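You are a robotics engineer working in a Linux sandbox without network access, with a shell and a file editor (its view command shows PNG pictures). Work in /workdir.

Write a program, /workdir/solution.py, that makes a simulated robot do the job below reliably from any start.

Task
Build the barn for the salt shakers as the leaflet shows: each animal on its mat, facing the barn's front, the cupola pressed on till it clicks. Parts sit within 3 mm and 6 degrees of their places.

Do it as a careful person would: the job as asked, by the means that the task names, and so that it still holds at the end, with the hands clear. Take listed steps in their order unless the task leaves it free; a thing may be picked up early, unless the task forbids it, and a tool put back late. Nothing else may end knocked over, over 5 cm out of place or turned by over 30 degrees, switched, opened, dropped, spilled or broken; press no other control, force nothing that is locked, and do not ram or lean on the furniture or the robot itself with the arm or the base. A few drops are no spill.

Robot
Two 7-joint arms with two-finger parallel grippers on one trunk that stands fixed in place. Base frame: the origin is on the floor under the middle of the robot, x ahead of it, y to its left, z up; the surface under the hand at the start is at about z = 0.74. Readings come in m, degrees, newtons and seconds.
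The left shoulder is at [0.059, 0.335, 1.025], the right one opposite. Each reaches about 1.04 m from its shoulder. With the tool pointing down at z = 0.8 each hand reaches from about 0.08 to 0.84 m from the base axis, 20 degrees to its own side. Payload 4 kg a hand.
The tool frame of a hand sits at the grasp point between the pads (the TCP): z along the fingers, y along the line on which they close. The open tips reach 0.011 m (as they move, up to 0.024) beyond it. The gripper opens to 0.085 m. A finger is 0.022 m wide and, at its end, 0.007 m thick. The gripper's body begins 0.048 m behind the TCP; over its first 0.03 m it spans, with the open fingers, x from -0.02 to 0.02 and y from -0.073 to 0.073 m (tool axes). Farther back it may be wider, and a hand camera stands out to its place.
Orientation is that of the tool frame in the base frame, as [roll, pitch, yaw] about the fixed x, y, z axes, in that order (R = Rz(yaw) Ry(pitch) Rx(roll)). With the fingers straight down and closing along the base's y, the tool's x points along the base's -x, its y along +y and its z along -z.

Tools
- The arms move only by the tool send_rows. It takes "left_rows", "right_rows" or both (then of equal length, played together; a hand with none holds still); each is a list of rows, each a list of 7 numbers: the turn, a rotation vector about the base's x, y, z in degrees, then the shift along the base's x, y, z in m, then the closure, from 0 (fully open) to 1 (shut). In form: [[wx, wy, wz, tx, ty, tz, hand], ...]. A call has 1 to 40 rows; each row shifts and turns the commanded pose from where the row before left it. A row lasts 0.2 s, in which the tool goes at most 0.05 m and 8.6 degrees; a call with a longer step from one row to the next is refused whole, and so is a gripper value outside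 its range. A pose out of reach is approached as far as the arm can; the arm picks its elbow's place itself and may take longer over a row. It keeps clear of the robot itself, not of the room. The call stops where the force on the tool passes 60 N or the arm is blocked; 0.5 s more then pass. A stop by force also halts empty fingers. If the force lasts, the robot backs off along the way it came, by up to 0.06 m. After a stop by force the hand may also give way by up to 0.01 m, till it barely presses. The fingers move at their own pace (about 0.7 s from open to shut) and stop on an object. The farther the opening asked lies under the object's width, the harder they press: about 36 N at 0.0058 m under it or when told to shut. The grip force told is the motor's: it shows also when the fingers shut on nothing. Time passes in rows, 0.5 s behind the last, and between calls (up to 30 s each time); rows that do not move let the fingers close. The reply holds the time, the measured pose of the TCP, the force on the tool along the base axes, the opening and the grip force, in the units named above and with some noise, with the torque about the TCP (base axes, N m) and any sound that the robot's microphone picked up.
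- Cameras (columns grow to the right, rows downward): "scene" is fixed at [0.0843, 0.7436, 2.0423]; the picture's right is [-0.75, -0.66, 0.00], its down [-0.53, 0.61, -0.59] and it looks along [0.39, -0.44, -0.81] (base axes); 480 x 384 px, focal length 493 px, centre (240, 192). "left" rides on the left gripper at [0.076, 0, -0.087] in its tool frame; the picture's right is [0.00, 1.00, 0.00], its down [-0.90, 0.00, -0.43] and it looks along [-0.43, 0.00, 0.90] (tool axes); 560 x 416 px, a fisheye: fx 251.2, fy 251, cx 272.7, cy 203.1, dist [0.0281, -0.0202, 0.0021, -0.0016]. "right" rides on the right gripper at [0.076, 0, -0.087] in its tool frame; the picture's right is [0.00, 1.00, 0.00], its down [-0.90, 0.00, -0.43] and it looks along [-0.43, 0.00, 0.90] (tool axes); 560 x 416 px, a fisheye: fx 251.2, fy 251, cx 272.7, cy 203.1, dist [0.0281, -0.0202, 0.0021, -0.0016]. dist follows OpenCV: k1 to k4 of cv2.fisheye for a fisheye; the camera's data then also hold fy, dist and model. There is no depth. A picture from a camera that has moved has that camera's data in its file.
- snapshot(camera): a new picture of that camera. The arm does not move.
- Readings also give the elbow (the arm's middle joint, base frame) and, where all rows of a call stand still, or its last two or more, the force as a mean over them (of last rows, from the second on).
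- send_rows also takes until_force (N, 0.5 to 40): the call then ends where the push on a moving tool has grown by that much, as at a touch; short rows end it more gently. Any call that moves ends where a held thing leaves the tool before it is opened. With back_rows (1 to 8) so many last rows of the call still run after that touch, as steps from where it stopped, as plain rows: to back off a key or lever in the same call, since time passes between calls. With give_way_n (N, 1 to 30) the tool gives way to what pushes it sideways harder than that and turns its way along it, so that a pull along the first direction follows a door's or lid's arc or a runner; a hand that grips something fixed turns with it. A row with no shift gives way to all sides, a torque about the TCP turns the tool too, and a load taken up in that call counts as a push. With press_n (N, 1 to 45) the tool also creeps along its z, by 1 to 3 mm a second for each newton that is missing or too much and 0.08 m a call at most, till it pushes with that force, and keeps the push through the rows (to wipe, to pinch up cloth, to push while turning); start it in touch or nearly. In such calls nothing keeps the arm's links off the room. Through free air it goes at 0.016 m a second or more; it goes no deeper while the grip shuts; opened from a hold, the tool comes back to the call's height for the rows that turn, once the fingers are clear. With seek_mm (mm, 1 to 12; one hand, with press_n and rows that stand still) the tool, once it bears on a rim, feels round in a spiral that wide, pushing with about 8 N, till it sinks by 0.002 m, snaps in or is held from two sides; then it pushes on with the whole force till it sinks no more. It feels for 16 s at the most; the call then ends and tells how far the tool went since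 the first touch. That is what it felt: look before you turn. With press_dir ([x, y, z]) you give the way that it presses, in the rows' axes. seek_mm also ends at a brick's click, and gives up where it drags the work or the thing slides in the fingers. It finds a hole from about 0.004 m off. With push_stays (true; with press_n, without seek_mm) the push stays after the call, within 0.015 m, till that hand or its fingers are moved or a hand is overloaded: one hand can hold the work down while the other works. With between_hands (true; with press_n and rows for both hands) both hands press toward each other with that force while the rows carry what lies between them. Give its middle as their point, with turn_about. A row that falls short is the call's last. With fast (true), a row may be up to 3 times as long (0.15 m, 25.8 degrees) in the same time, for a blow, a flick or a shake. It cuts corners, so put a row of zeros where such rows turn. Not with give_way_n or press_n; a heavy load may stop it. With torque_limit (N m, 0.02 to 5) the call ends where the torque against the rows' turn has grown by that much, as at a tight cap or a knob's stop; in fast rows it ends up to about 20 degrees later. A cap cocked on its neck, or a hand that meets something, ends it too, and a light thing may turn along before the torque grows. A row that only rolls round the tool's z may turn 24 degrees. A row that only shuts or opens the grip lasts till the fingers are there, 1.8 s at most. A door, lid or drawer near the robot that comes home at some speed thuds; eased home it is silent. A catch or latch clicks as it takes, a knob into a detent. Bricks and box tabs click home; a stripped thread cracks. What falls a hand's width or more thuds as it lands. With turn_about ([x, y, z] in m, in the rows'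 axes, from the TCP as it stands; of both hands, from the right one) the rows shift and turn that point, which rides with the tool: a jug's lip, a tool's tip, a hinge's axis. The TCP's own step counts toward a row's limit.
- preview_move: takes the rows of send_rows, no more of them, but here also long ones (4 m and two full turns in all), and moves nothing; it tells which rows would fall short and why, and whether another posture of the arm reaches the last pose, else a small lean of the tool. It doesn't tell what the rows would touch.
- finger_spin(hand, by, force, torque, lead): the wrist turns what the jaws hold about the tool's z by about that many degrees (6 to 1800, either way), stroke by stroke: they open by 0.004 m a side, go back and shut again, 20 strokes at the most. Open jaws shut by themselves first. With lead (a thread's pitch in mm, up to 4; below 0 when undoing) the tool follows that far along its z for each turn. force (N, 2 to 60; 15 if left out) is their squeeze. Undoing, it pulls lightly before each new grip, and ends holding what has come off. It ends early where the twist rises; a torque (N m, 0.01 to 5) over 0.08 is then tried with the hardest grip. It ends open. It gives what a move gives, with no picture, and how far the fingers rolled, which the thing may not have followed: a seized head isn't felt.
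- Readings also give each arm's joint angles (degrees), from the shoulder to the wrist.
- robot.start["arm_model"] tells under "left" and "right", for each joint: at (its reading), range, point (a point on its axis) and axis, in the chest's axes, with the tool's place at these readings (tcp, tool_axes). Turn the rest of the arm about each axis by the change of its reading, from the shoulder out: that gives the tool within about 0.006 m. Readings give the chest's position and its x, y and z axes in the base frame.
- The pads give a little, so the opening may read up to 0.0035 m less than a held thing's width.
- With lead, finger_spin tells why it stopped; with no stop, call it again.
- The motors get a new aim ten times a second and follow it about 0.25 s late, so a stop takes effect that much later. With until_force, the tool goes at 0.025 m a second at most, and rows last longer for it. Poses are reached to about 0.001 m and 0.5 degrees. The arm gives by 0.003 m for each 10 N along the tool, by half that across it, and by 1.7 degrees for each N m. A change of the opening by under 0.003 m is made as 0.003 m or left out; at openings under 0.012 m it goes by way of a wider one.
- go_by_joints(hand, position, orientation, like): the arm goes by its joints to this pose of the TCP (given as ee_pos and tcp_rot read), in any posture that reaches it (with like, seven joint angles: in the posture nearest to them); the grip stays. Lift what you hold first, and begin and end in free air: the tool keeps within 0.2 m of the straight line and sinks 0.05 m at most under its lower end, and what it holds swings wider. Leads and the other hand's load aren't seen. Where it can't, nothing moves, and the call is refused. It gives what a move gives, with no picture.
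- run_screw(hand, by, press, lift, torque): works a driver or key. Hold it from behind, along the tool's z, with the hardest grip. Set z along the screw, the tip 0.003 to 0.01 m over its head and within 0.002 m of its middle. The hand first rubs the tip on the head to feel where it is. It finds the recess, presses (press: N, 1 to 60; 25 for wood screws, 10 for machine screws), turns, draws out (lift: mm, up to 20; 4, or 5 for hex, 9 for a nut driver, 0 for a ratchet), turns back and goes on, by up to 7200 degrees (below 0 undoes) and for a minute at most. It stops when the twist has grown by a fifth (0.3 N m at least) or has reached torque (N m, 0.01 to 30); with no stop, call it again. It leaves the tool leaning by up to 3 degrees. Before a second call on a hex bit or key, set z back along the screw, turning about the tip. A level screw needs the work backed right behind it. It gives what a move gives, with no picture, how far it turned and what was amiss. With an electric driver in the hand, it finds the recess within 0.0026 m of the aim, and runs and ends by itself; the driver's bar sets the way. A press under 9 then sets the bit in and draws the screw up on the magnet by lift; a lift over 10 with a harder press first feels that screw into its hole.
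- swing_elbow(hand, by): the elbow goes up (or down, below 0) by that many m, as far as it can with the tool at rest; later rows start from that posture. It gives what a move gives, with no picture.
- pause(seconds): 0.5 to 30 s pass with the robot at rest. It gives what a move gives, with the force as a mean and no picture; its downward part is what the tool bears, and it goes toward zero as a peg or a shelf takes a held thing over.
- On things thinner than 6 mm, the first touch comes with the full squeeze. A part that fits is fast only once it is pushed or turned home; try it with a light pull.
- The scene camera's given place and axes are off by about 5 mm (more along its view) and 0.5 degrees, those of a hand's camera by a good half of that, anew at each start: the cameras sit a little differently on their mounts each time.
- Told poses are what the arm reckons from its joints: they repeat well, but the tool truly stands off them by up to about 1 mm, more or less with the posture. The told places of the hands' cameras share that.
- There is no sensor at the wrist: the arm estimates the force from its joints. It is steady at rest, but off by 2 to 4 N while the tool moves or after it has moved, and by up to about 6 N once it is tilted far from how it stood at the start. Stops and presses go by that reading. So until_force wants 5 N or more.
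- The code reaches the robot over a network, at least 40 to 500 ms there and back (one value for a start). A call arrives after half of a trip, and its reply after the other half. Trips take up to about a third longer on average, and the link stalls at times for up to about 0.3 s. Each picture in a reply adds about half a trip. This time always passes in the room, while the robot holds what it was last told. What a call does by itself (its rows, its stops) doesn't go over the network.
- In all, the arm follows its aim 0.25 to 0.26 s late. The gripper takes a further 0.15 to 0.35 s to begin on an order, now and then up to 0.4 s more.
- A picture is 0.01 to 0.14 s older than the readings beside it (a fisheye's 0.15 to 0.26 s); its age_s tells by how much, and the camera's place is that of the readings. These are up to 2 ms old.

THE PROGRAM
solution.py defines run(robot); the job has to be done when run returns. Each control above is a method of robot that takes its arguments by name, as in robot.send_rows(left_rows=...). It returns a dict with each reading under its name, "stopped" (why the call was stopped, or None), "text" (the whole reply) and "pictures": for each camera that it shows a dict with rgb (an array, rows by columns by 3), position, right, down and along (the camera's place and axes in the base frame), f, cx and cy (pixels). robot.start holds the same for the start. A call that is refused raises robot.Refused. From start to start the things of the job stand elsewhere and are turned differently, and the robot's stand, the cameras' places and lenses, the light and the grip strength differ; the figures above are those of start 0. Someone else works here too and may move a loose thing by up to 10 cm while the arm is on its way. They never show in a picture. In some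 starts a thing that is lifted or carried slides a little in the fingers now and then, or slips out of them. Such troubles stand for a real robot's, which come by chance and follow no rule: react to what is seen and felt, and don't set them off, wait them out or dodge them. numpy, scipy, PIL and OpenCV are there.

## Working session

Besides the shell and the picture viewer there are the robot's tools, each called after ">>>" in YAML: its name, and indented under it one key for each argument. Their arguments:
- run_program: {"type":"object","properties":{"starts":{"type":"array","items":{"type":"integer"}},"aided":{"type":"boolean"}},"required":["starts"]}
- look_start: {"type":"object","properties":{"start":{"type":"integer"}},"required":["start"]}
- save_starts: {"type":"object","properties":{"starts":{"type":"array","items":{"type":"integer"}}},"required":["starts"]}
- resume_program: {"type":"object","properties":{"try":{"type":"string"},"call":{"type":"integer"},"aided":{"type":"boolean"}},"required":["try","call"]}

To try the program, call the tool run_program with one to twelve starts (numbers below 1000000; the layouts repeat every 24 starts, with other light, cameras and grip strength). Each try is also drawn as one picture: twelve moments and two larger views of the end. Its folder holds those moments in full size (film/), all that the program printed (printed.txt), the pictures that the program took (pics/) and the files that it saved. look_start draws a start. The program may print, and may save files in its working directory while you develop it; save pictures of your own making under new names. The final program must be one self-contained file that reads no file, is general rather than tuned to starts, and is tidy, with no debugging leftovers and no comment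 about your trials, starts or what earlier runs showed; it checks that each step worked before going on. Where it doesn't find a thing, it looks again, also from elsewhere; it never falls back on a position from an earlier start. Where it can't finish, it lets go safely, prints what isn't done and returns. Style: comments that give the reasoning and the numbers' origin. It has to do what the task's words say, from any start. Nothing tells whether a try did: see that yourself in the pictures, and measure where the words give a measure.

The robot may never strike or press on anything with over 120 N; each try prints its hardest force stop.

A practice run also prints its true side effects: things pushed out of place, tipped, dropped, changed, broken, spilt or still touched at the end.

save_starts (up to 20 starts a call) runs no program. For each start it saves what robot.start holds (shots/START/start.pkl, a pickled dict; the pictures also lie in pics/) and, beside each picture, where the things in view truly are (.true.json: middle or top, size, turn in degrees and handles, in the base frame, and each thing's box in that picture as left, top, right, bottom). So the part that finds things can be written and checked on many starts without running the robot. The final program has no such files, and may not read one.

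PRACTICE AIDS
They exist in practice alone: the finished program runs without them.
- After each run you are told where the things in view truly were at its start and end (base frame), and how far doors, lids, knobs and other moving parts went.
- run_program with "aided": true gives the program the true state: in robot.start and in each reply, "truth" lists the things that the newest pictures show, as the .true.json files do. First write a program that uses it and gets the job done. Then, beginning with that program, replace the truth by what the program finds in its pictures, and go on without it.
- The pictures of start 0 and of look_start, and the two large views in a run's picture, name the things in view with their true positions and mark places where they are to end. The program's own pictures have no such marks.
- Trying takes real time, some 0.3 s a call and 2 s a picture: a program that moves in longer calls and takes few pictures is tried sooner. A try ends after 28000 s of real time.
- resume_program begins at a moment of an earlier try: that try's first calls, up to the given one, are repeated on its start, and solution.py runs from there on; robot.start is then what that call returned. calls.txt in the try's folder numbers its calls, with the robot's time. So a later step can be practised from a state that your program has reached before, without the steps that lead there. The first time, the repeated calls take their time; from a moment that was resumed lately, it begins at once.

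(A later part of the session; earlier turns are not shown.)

View /workdir/runs/016_start15/film.png

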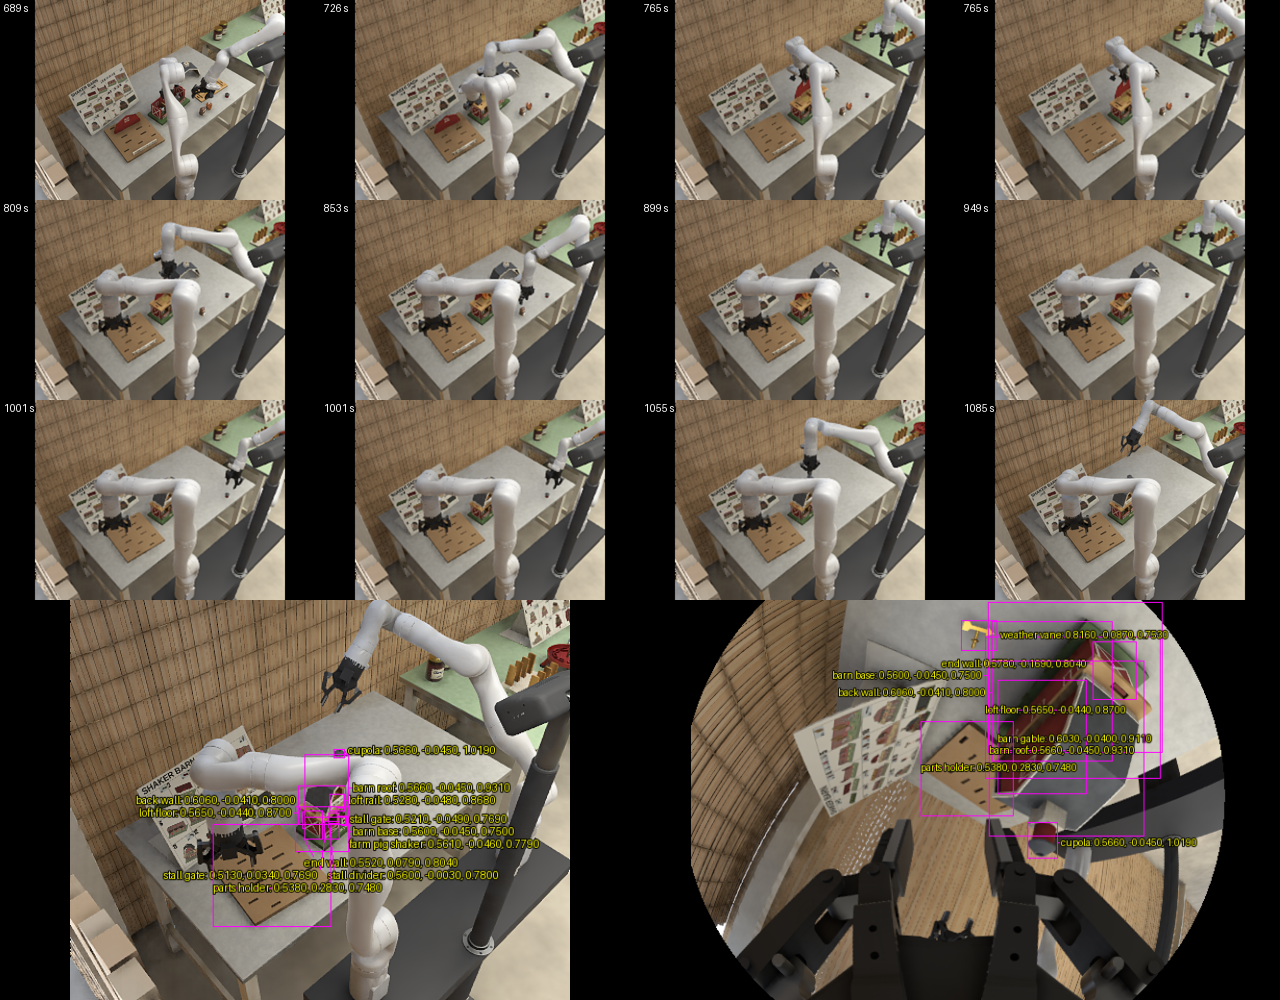

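```bash
cd /workdir; ls; wc -l src/*.py; cat build.py
```

```text
build.py
dev
mont.py
pics
runs
shots
solution.py
src
start0
t.py
t2.py
v
  248 src/a_geometry.py
  220 src/b_shapes.py
  256 src/c_vision.py
  127 src/d_search.py
  205 src/e_arm.py
  124 src/f_grasps.py
  137 src/g_scene.py
  298 src/h_handling.py
  224 src/i_task.py
 1839 total
"python build.py [dev [stop=NAME] [resume=RUN:KEY[:k]]]"
import sys,glob,pickle,base64
s=''.join(open(f).read() for f in sorted(glob.glob('/workdir/src/*.py')))
a=dict(x.split('=') for x in sys.argv[2:])
if sys.argv[1:2]==['dev']:
    o=open('/workdir/dev/overlay.py').read()
    if 'stop' in a: o=o.replace('_STOP = None','_STOP = %r'%a['stop'])
    if 'resume' in a:
        run,key,*k=a['resume'].split(':'); c=pickle.load(open(f'/workdir/runs/{run}/dev.pkl','rb'))['ckpt']
        item=[i for i in c.items() if i[0][1]==key][int(k[0]) if k else 0]; print('resume at call',item[0][0])
        o=o.replace('_RESUME = None','_RESUME = %r'%base64.b64encode(pickle.dumps(item)).decode())
    s+=o
open('/workdir/solution.py','w').write(s); compile(s,'solution.py','exec'); print(len(s.splitlines()),'lines')
```

```bash
cd /workdir; cat src/a_geometry.py src/b_shapes.py
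```

```text
import collections
import contextlib
import functools
import itertools
import math

import cv2
import numpy as np
from scipy import fft
from scipy.spatial import ConvexHull
from scipy.spatial.transform import Rotation

# ----------------------------------------------------------------------------
# Poses and solids. All lengths are mm and all angles degrees; a pose is a 4x4.
# ----------------------------------------------------------------------------


def pose(x=0.0, y=0.0, z=0.0, yaw=0.0, pitch=0.0, roll=0.0):
    (ca, sa), (cb, sb), (cc, sc) = ((math.cos(a), math.sin(a)) for a in map(math.radians, (yaw, pitch, roll)))
    return np.array([[ca * cb, ca * sb * sc - sa * cc, ca * sb * cc + sa * sc, x],
                     [sa * cb, sa * sb * sc + ca * cc, sa * sb * cc - ca * sc, y],
                     [-sb, cb * sc, cb * cc, z], [0, 0, 0, 1]])


def frame(origin, axes):
    T = np.eye(4)
    T[:3, :3], T[:3, 3] = axes, origin
    return T


def inv(T):
    return np.linalg.inv(T)     # transposing would let rounding errors grow from move to move


def apply(T, points):
    return np.asarray(points, float) @ T[:3, :3].T + T[:3, 3]


def shifted(T, by):
    return frame(T[:3, 3] + by, T[:3, :3])


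def raised(T, by):
    return shifted(T, (0, 0, by))


def spin(rotvec):
    return cv2.Rodrigues(np.radians(np.array(rotvec, float)))[0]


def turn_between(A, B):
    """The rotation vector, in the outer axes, that turns pose A into pose B."""
    return Rotation.from_matrix(B[:3, :3] @ A[:3, :3].T).as_rotvec(degrees=True)


def apart(A, B):
    """Distance and angle between two poses."""
    return norm(B[:3, 3] - A[:3, 3]), norm(turn_between(A, B))


def heading(T):
    return math.degrees(math.atan2(T[1, 0], T[0, 0]))


def wrap(angle):
    return (angle + 180) % 360 - 180


def norm(v):
    return float(np.linalg.norm(v))


def unit(v):
    return np.asarray(v, float) / norm(v)


def angle(u, v):
    return math.degrees(math.acos(min(max(unit(u) @ unit(v), -1), 1)))


def between(A, B, step, turn):
    """Poses from after A up to B on the straight way, at most a step and a turn apart."""
    count = max(1, *np.ceil(np.divide(apart(A, B), (step, turn))))
    shift, rotvec = B[:3, 3] - A[:3, 3], turn_between(A, B)
    return [frame(A[:3, 3] + t * shift, spin(t * rotvec) @ A[:3, :3]) for t in np.arange(1, count + 1) / count]


class Hull:
    """A convex solid with flat faces. As paint it only recolours what it encloses."""

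    def __init__(self, points, colour, paint=False):
        hull = ConvexHull(points)
        planes = np.unique(hull.equations.round(5), axis=0)
        self.normals, self.offsets = planes[:, :3], -planes[:, 3]
        self.corners = hull.points[hull.vertices]
        self.triangles = hull.points[hull.simplices]
        self.colour, self.paint = np.float32(colour), paint

    def outside(self, points):
        """How far the points are outside (a lower bound); negative inside."""
        return (self.normals @ points.T - self.offsets[:, None]).max(0)

    def skin(self, step):
        """Points all over the surface, about a step apart."""
        points = []
        for a, b, c in self.triangles:
            n = int(max(norm(b - a), norm(c - a), norm(c - b)) / step) + 1
            i, j = np.tril_indices(n + 1)
            points.append(a + np.outer(i, b - a) / n + np.outer(j, c - b) / n)
        return np.concatenate(points)

    def cast(self, eye, x, y):
        """Inverse depth (0 for a miss) and normal of what the rays (x, y, 1) of a
        pinhole at the pose `eye` hit. A plane's inverse depth is linear in x and y."""
        gaps = self.offsets - self.normals @ eye[:3, 3]
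        front = gaps < 0
        if not front.any():
            return None
        k = np.float32(self.normals @ eye[:3, :3] / np.where(gaps == 0, 1e-6, gaps)[:, None])[:, :, None, None]
        planes = k[:, 0] * x + (k[:, 1] * y + k[:, 2])
        entries = planes[front]
        near = entries.min(0)
        hit = near > planes[~front].max(0, initial=0)
        return near * hit, lambda where: self.normals[front][entries[:, where].argmin(0)]


class Egg:
    """An ellipsoid, turned about its centre by roll, pitch and yaw."""

    def __init__(self, centre, radii, colour, roll=0, pitch=0, yaw=0, paint=False):
        self.centre, self.radii = np.array(centre, float), np.array(radii, float)
        self.axes = pose(yaw=yaw, pitch=pitch, roll=roll)[:3, :3]
        self.squash = (self.axes / self.radii).T        # maps it onto the unit ball
        self.corners = self.centre + np.array(list(itertools.product(*zip(-self.radii, self.radii)))) @ self.axes.T
        self.colour, self.paint = np.float32(colour), paint

    def outside(self, points):
        q = (points - self.centre) @ self.squash.T
        size = np.linalg.norm(q, axis=-1) + 1e-9
        return size * (size - 1) / (np.linalg.norm(q / self.radii, axis=-1) + 1e-9)

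    def skin(self, step):
        n = int(13 * (self.radii.max() / step) ** 2) + 12
        z = np.linspace(-1, 1, n)
        turn, r = 2.39996 * np.arange(n), np.sqrt(1 - z * z)       # the golden angle spreads them evenly
        return self.centre + (np.c_[r * np.cos(turn), r * np.sin(turn), z] * self.radii) @ self.axes.T

    def cast(self, eye, x, y):
        start = self.squash @ (eye[:3, 3] - self.centre)
        far = start @ start - 1
        if far <= 0:
            return None
        rays = [m[0] * x + (m[1] * y + m[2]) for m in self.squash @ eye[:3, :3]]
        along = -sum(s * r for s, r in zip(start, rays))
        root = along * along - far * sum(r * r for r in rays)
        near = np.float32((along + np.sqrt(np.abs(root))) / far * ((root > 0) & (along > 0)))

        def normal(where):
            n = (start + np.stack([r[where] for r in rays], -1) / near[where][:, None]) @ self.squash
            return n / np.linalg.norm(n, axis=1, keepdims=True)
        return near, normal


def box(x, y, z, colour, paint=False):
    """A box; each extent is a (low, high) pair, or a full size about zero."""
    return Hull(list(itertools.product(*[(-e / 2, e / 2) if np.isscalar(e) else e for e in (x, y, z)])), colour, paint)


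def around(middle, size):
    return middle - size / 2, middle + size / 2


def plate(outline, thickness, colour, paint=False):
    """An (x, z) outline given a thickness along y."""
    sides = (-thickness / 2, thickness / 2) if np.isscalar(thickness) else thickness
    return Hull([(x, y, z) for x, z in outline for y in sides], colour, paint)


def mirrored(outline):
    return list(outline) + [(-x, z) for x, z in outline]


def lathe(profile, colour, x=0, y=0, sides=24, paint=False):
    """A round solid about an upright axis, from (radius, z) pairs."""
    turns = np.arange(sides) * 2 * np.pi / sides
    grow = 2 / (1 + math.cos(math.pi / sides))      # so that the polygon has the circle's mean width
    return Hull([(x + grow * r * math.cos(a), y + grow * r * math.sin(a), z) for r, z in profile for a in turns],
                colour, paint)


class Shape:
    """A rigid thing made of solids."""

    def __init__(self, *solids, shaded=True):
        self.solids, self.shaded = solids, shaded
        self.matter = [s for s in solids if not s.paint]
        corners = np.concatenate([s.corners for s in self.matter])
        self.low, self.high = corners.min(0), corners.max(0)
        self.corners = np.array(list(itertools.product(*zip(self.low, self.high))))
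        self.middle, self.radius = (self.low + self.high) / 2, norm(self.high - self.low) / 2
        self.lows, self.highs = (np.array([end(s.corners, axis=0) for s in self.matter]) for end in (np.min, np.max))
        self.skins = {}

    def outside(self, points):
        return np.min([s.outside(points) for s in self.matter], axis=0)

    def nearest(self, points, limit):
        """The least distance of any of the points, if that is under the limit."""
        far = max(limit, 0)
        for axis in (2, 1, 0):
            points = points[np.abs(points[:, axis] - self.middle[axis]) < self.high[axis] - self.middle[axis] + far]
            if not len(points):
                return limit
        near = np.all((self.lows < points.max(0) + far) & (self.highs > points.min(0) - far), axis=1)
        return min((self.matter[index].outside(points).min() for index in np.flatnonzero(near)), default=limit)

    def skin(self, step):
        """Points all over the surface. The corners come first, so that thinning out keeps them."""
        if step not in self.skins:
            points = np.concatenate([s.corners for s in self.matter] + [s.skin(step) for s in self.matter])
            points = points[np.abs(self.outside(points)) < 0.5]
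            self.skins[step] = points[np.unique(np.round(points / (0.6 * step)), axis=0, return_index=True)[1]]
        return self.skins[step]


class Room:
    """Things, as (shape, pose), to keep clear of."""

    def __init__(self, things):
        self.things = [(shape, inv(T)) for shape, T in things]
        corners = np.array([apply(T, shape.corners) for shape, T in things]).reshape(-1, 8, 3)
        self.low, self.high = corners.min(1), corners.max(1)

    def gaps(self, things, limit):
        """The distance, up to a limit, of each pair that may be nearer than that; below 0 where they overlap."""
        far = max(limit, 0)
        for shape, T in things:
            corners = apply(T, shape.corners)
            for index in np.flatnonzero(np.all((self.low < corners.max(0) + far) & (self.high > corners.min(0) - far), axis=1)):
                other, back = self.things[index]
                skin = shape.skin(12 if limit >= 15 else max(2.5, round(shape.radius / 25)))
                yield other.nearest(apply(back @ T, skin), limit)

    def gap(self, things, limit):
        return min([limit, *self.gaps(things, limit)])

    def clears(self, things, gap):
        return all(found >= gap for found in self.gaps(things, gap))


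# ----------------------------------------------------------------------------
# The kit, measured with the hand cameras.
# ----------------------------------------------------------------------------

TABLE_Z = 740
TABLE_GREY = (170, 170, 170)
TABLE = Shape(box(4000, 4000, (-200, 0), TABLE_GREY)), pose(z=TABLE_Z)
GREEN, YELLOW, RED, TRIM = (80, 115, 62), (195, 160, 70), (145, 50, 45), (225, 215, 200)
WOOD, BOARD, SLATE, BLACK, GOLD = (200, 160, 108), (148, 118, 88), (79, 81, 87), (40, 40, 40), (210, 172, 80)

TAB = 10
STALL, SIDE, MAT_Y, BACK_Y, GATE_Y = 83.2, 124.7, 4.5, 46, -39.5


def slot(x, y, length, width, top, colour):
    return box(around(x, length), around(y, width), around(top, 1), colour, paint=True)


def mat(x, y, top, colour):
    return Egg((x, y, top), (22, 22, 0.5), colour, paint=True)


def pair(centre, radii, colour, roll=0, pitch=0, yaw=0, paint=False):
    """An ellipsoid and its mirror image in the plane x = 0."""
    return [Egg(np.multiply(centre, (side, 1, 1)), radii, colour, roll, side * pitch, side * yaw, paint) for side in (-1, 1)]


def ball(centre, radius, colour):
    return Egg(centre, (radius,) * 3, colour)


def tab(x, width, thickness, colour):
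    return box(around(x, width), thickness, (-TAB, 0), colour)


def bar(a, b, width, thickness, colour=TRIM):
    """A strip of trim from a to b (x, z), on both faces of a plate."""
    side = unit((a[1] - b[1], b[0] - a[0])) * width / 2
    return plate([np.add(end, sign * side) for end in (a, b) for sign in (-1, 1)], thickness + 1, colour, paint=True)


def framed(x, width, low, high, strip, thickness, crossed):
    inner = around(x, width - 2 * strip), (low + strip, high - strip)
    (x0, x1), (z0, z1) = inner
    bars = [((x0, z0), (x1, z1)), ((x0, z1), (x1, z0))] if crossed else [((x, z0), (x, z1))]
    return [box(around(x, width), thickness + 1, (low, high), TRIM, paint=True),
            box(inner[0], thickness + 1, inner[1], RED, paint=True), *(bar(a, b, strip, thickness) for a, b in bars)]


PIT = (30, 40, 26)
BASE = Shape(box(296, 132, (-20, 0), GREEN),
             *(slot(x, BACK_Y, 31, 9, 0, PIT) for x in (-STALL, STALL)),
             *(slot(x, MAT_Y, 9, 41, 0, PIT) for x in (-SIDE, -STALL / 2, STALL / 2, SIDE)),
             *(slot(x, GATE_Y, 31, 7, 0, PIT) for x in (-STALL, 0, STALL)),
             *(mat(x, MAT_Y, 0, YELLOW) for x in (-STALL, 0, STALL)))

WALL_HIGH = 90
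BACK_WALL = Shape(box(257, 8, (0, 89), RED), *(tab(x, 30, 8, RED) for x in (-STALL, STALL)),
                  *(s for x in (-STALL, 0, STALL) for s in framed(x, 36, 43.5, 77, 3.5, 8, crossed=False)))
END_WALL = Shape(box(72, 8, (0, WALL_HIGH), RED), tab(0, 40, 8, RED), box(24, 8, (WALL_HIGH, WALL_HIGH + 9), RED),
                 *framed(0, 69.6, 1, 89, 5.5, 8, crossed=True))
DIVIDER = Shape(box(72, 8, (0, 50), WOOD), tab(0, 40, 8, WOOD))
GATE = Shape(box(67.6, 6, (0, 28), RED), tab(0, 30, 6, RED), *framed(0, 65.5, 1, 27, 3.5, 6, crossed=True))
GABLE = Shape(plate(mirrored([(95, 0), (95, 19), (69, 78.7), (0, 108.5)]), 6, RED),
              *(tab(x, 30, 6, RED) for x in (-50, 50)), *framed(0, 32, 57.7, 89.2, 3.7, 6, crossed=True))
RAIL = Shape(box(170, 6, (0, 5), TRIM), box(170, 6, (16, 22), TRIM), *(tab(x, 30, 6, TRIM) for x in (-50, 50)),
             *(box(around(x, 6), 5, (0, 20), TRIM) for x in np.linspace(-81, 81, 9)))
LOFT_THICK, LOFT_MAT, LOFT_SLOT_Y, EAVE_X = 12, 40, 38, 105.3
KNOT = (70, 55, 40)
LOFT = Shape(box(276, 102, (-LOFT_THICK, 0), WOOD), box(10, 40, (0, 28), WOOD),
             *(s for side in (-1, 1) for s in (
                 slot(side * SIDE, 0, 9, 25, 0, KNOT), slot(side * EAVE_X, 0, 9, 61, 0, KNOT),
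                 slot(side * 50, LOFT_SLOT_Y, 31, 7, 0, KNOT), slot(side * 50, -LOFT_SLOT_Y, 31, 7, 0, KNOT),
                 mat(side * LOFT_MAT, 0, 0, YELLOW))))


def gambrel(thickness, y, colour):
    eave, knee, ridge = np.array([(114, 10), (78.7, 89), (0, 123.4)])
    inner = [corner - thickness * np.array(way) for corner, way in ((eave, (1.08, 0)), (knee, (0.66, 0.8)), (ridge, (0, 1.08)))]
    return [plate(np.multiply(outline, (side, 1)), y, colour) for side in (-1, 1)
            for outline in ([eave, knee, *inner[:2]], [knee, ridge, *inner[1:]])]


PLINTH = 140
ROOF = Shape(*gambrel(5, 93, SLATE), *gambrel(7.5, (-48.6, -46.5), TRIM), *gambrel(7.5, (46.5, 48.6), TRIM),
             *(box(around(x, 16), 94, (0, 13), TRIM) for x in (-EAVE_X, EAVE_X)),
             *(box(around(x, 8), 60, (-TAB, 0), WOOD) for x in (-EAVE_X, EAVE_X)),
             box(32, 32, (110, PLINTH), TRIM), lathe([(5, 130), (5, 147), (4, 149)], BOARD))
RACK_HOLE = 118.5
RACK = Shape(box(270, 290, (-16, 0), BOARD), slot(RACK_HOLE, 0, 7.7, 7.7, 0, BLACK))
RACK_PLACES = {"back wall": (0, 125), "gable": (0, 75), "left end wall": (-55, 25), "right end wall": (55, 25),
               "left divider": (-55, -25), "right divider": (55, -25),
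               "left gate": (-98, -75), "middle gate": (0, -75), "right gate": (98, -75), "rail": (0, -125)}


def legs(x, y, radius, high, colour):
    return [lathe([(radius, 0), (radius, high)], colour, i * x, j * y, sides=8) for i in (-1, 1) for j in (-1, 1)]


def eyes(x, y, z):
    return pair((x, y, z), (1.5, 1.5, 1.5), BLACK)


def holes(y, z, colour):
    return Egg((0, y, z), (4.2, 0.8, 2), np.multiply(colour, 0.55), paint=True)


# An animal's origin lies under the middle of its body, and it faces its own -y, as the barn does.
HIDE, SPOT, PINK, BROWN, DARK_BROWN = (215, 212, 205), (70, 68, 68), (196, 135, 142), (112, 84, 64), (85, 66, 52)
ORANGE, FUR = (172, 105, 55), (122, 122, 125)
COW = Shape(Egg((0, 0, 30.2), (12.9, 18, 13), HIDE), ball((0, -16.5, 46.9), 10.4, HIDE), *legs(8.6, 9.6, 3.8, 22, (140, 135, 120)),
            *pair((13.4, -14.7, 50.8), (4.9, 1.8, 2.7), HIDE), *pair((5.5, -15.7, 58.8), (1.4, 1.4, 5.4), (205, 192, 162), pitch=27),
            Egg((0, -25.7, 44.3), (6.5, 3.7, 4.6), PINK), *eyes(5.1, -24.6, 51.6), ball((0, -20.6, 34.3), 3.1, RED),
            Egg((0, 18.8, 25.7), (1.3, 1.3, 8.7), (140, 135, 120)), holes(2.7, 42.5, HIDE),
            *(Egg(at, radii, SPOT, paint=True) for at, radii in (((2.2, 13.5, 36.9), (6.3, 3.5, 7)), ((-9.6, 8.1, 25.4), (3.5,) * 3),
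                                                                 ((-7.9, -12.4, 24.4), (6,) * 3), ((9.1, -11.1, 35.3), (6,) * 3))))
PIG = Shape(Egg((0, 0, 22.8), (15, 18.4, 13.8), PINK), Egg((0, -16.1, 25.8), (10.4, 9.3, 10.8), PINK),
            *legs(8.2, 10.5, 3.8, 15, (155, 110, 105)), *pair((7.5, -15.9, 36.4), (3.6, 1.9, 5.2), PINK, roll=20, pitch=23),
            Egg((0, -25, 22.8), (6.4, 3.4, 5), (195, 150, 145)), *eyes(5.2, -23.6, 30.5),
            Egg((0, 19.5, 28.5), (1.2, 3.6, 3.9), PINK), holes(3.7, 36, PINK))
RABBIT = Shape(Egg((0, 0, 17.9), (14.8, 17.4, 15.7), FUR), lathe([(10.2, 0), (10.2, 5)], FUR, sides=16),
               Egg((0, -14.3, 35.6), (10.3, 11.6, 9.7), FUR), *pair((5, -8, 57.2), (3.5, 2.8, 16.5), FUR, roll=-15, pitch=7.4),
               *pair((13, 3.6, 12), (4.8, 10.3, 9.1), FUR), *pair((7.3, -16.9, 4), (4.6, 7.5, 3.7), FUR),
               ball((0, -25.8, 34.2), 1.8, PINK), *eyes(7.3, -21.2, 38.9), ball((0, 16.7, 12.2), 5.1, (180, 178, 170)),
               Egg((0, -10.9, 26.9), (9.8, 9.8, 2), YELLOW, roll=11), holes(3.3, 33.3, FUR))
HEN = Shape(Egg((0, 0, 18.8), (16.2, 19.7, 16.3), ORANGE), lathe([(10, 0), (10, 5)], ORANGE, sides=16),
            Egg((0, -11.4, 37.5), (8.3, 8.3, 15.7), ORANGE, roll=-6.7), Egg((0, -12.8, 54.6), (7.9, 8.8, 7.8), ORANGE),
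            Egg((0, -23, 53.3), (2, 4.1, 2), YELLOW), *eyes(6.5, -17.4, 56.2), Egg((0, -20.5, 47), (1.8, 2.3, 4.2), RED),
            *(Egg((0, y, z), (1.6, 3.1, 4.4), RED) for y, z in ((-17.4, 62.7), (-12.9, 63.8), (-8.3, 62.8))),
            *pair((16.3, 2.7, 22.1), (3, 13.3, 8.4), (100, 74, 55)), Egg((0, 16.6, 38.3), (2.8, 4.5, 13), ORANGE, roll=-17),
            *pair((6.4, 17.1, 34.5), (2.6, 4.2, 11.3), ORANGE, roll=-16, pitch=13), holes(3, 34.8, ORANGE))
OWL = Shape(lathe([(10, 0), (16.5, 9.5), (18.8, 20.3), (17.8, 34.7), (17.1, 51.8), (14.2, 58.4), (6.6, 64), (0, 64.6)], BROWN, sides=20),
            *pair((7.7, -15.6, 50), (7.6, 2.3, 7.6), TRIM), *pair((8, -17.2, 50), (4.3, 1.5, 4.3), ORANGE),
            *pair((7.6, -18.4, 49.8), (2.3, 1, 2.3), BLACK), Egg((0, -18.5, 42.8), (2, 2, 4.7), BLACK),
            *pair((11.5, -2.7, 65.1), (2.5, 2.4, 6.5), BROWN, pitch=23.4), *pair((17.7, 2.5, 27.4), (2.5, 10.8, 16.6), DARK_BROWN),
            *pair((5.3, -14.8, 2.1), (4.1, 5.2, 2.1), ORANGE), Egg((0, -14.3, 20.5), (12, 8, 12.5), TRIM, paint=True),
            holes(0, 64.6, BROWN))
CUPOLA_HIGH = 33
CUPOLA = Shape(lathe([(12.8, 0), (12.8, 22)], (125, 45, 40)), lathe([(16, 22), (16, 24.2), (6.3, CUPOLA_HIGH)], SLATE),
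               Egg((0, 0, CUPOLA_HIGH), (4.8, 4.8, 0.5), (30, 30, 30), paint=True))
# The vane's origin is under its collar; its arrow points along its own x.
ARROW_Z, BRASS = 20.6, (145, 115, 58)
VANE = Shape(lathe([(1.4, -12.4), (2.7, -9), (2.7, ARROW_Z - 3)], BRASS, sides=12), lathe([(6, 0), (6, 2.5)], BRASS, sides=16),
             *(plate([(x, ARROW_Z + side * z) for x, z in outline for side in (-1, 1)], 3, GOLD) for outline in
               ([(-26, 8), (-17, 8), (-13, 3)], [(-15, 3), (15, 3)], [(12, 8), (26.2, 0)])))


def leaflet(high):
    """The leaflet up to a height, with its sheet in the plane y = 0 and its pictures as blots."""
    blots = [(-163, 215, 35, 11), (-79, 228, 28, 12), (-82, 202, 35, 11), (0, 210, 34, 18), (81, 216, 32, 19), (163, 214, 40, 28),
             (-162, 126, 32, 19), (-81, 127, 34, 25), (0, 124, 28, 27), (81, 118, 38, 25), (163, 126, 32, 28),
             (-161, 38, 25, 29), (-81, 48, 7, 9), (-80, 12, 34, 10), (0, 10, 22, 10), (81, 38, 32, 30), (163, 43, 41, 18)]
    stand = Hull([(x, y, z) for x in (-170, 170) for y, z in ((3, 0), (3, high), (0.43 * high, 0.25 * high))], TABLE_GREY)
    return Shape(box(424, (0, 3), (0, high), (235, 228, 215)), stand,
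                 *(Egg((x, 0, z), (rx, 1, rz), (125, 105, 88), paint=True) for x, z, rx, rz in blots))


ANIMALS = {"cow": COW, "pig": PIG, "rabbit": RABBIT, "hen": HEN, "owl": OWL}
SMALL = (*ANIMALS, "cupola", "vane")
SHAPES = {"base": BASE, "back wall": BACK_WALL, "gable": GABLE, "rail": RAIL, "rack": RACK, "loft": LOFT, "roof": ROOF,
          "cupola": CUPOLA, "vane": VANE, "leaflet": leaflet(300), **ANIMALS,
          **dict.fromkeys(("left end wall", "right end wall"), END_WALL),
          **dict.fromkeys(("left divider", "right divider"), DIVIDER),
          **dict.fromkeys(("left gate", "middle gate", "right gate"), GATE)}


# ----------------------------------------------------------------------------
# The gripper, in its tool frame. It is drawn to hide what it hides, and its
# outline in its own camera's picture tells how that camera sits on its mount.
# ----------------------------------------------------------------------------

OPEN = 85.2
MOUNT = pose(76.4, 0, -87, pitch=-25.5) @ pose(yaw=90)     # the camera as the data sheet has it


def tip_rise(width):
    """How much farther than when open the fingers reach: they swing on links of 57.5 mm."""
    return math.sqrt(57.5 ** 2 - (37 + (width - OPEN) / 2) ** 2) - 44


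def tip_reach(width):
    return 11 + tip_rise(width)


@functools.lru_cache(maxsize=None)
def gripper(width):
    swing = np.array([(width - OPEN) / 2, tip_rise(width)])
    turn = math.atan2(37, 44) - math.atan2(*(swing + (37, 44)))
    root, crank = np.array([13.2, -77.5]), np.array([30.6, -83.5])
    inner, outer = swing + (50.2, -33.5), swing + (68.2, -40)
    knee = crank + spin((0, 0, math.degrees(turn)))[:2, :2] @ (31.5, -4.1)
    ring = np.array([(math.cos(a), math.sin(a)) for a in np.arange(16) * math.pi / 8])

    def link(a, b, radius):
        return np.r_[a + radius * ring, b + radius * ring]

    # Each piece: its half thickness along x and its (y, z) outline.
    pieces = [(7.1, swing + [(48, -35), (56, -35), (56, 4.6), (48, 4.6)]),
              (9.2, swing + [(50, -29.3), (68, -35.8), (68, -41.9), (46, -41.9)]),
              (12.15, link(inner, 0.6 * inner + 0.4 * root, 5.75)),
              (17.3, link(0.63 * inner + 0.37 * root, root, 5.95)),
              (12, link(outer, knee, 5.95)), (11, link(knee, crank, 6.5)),
              (8, [(0, -49.4), (8.2, -47.2), (15.95, -47.2), (15.95, -60), (0, -60)]),
              (10.9, [(0, -51.3), (15.95, -51.3), (20.15, -53.45), (26, -60), (0, -60)]),
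              (7.7, [(0, -58), (20, -58), (32, -66), (44.6, -85), (0, -90)])]
    pad = np.add(mirrored([(10.9, -26.1), (10.9, 8.05), (7.9, 11.1)]), (0, swing[1]))
    pads = [plate(pad, side * (swing[0] + np.array([42.65, 49.25])), BLACK) for side in (-1, 1)]
    rest = [Hull([(x, side * y, z) for x in (-half, half) for y, z in outline], BLACK)
            for half, outline in pieces for side in (-1, 1)]
    return Shape(*pads, *rest, shaded=False)


# What lies behind the gripper: the wrist, the gripper's housing, and the camera on its bracket.
SHELL = (205, 205, 205)
WRIST = Shape(lathe([(46, -355), (46, -140)], SHELL, sides=12), lathe([(38, -142), (38, -84)], BLACK, sides=12),
              box((-58, 0), 44, (-120, -79), BLACK), box((60, 102), 40, (-125, -78), BLACK), box((30, 62), 30, (-125, -95), BLACK))
UPPER_ARM, FOREARM, WRIST_BACK = 420, 315, 311      # shoulder to elbow to wrist to TCP, from the arm's model
LINKS = [Shape(lathe([(52, -45), (52, length + 45)], SHELL, sides=10)) for length in (UPPER_ARM, FOREARM)]
```

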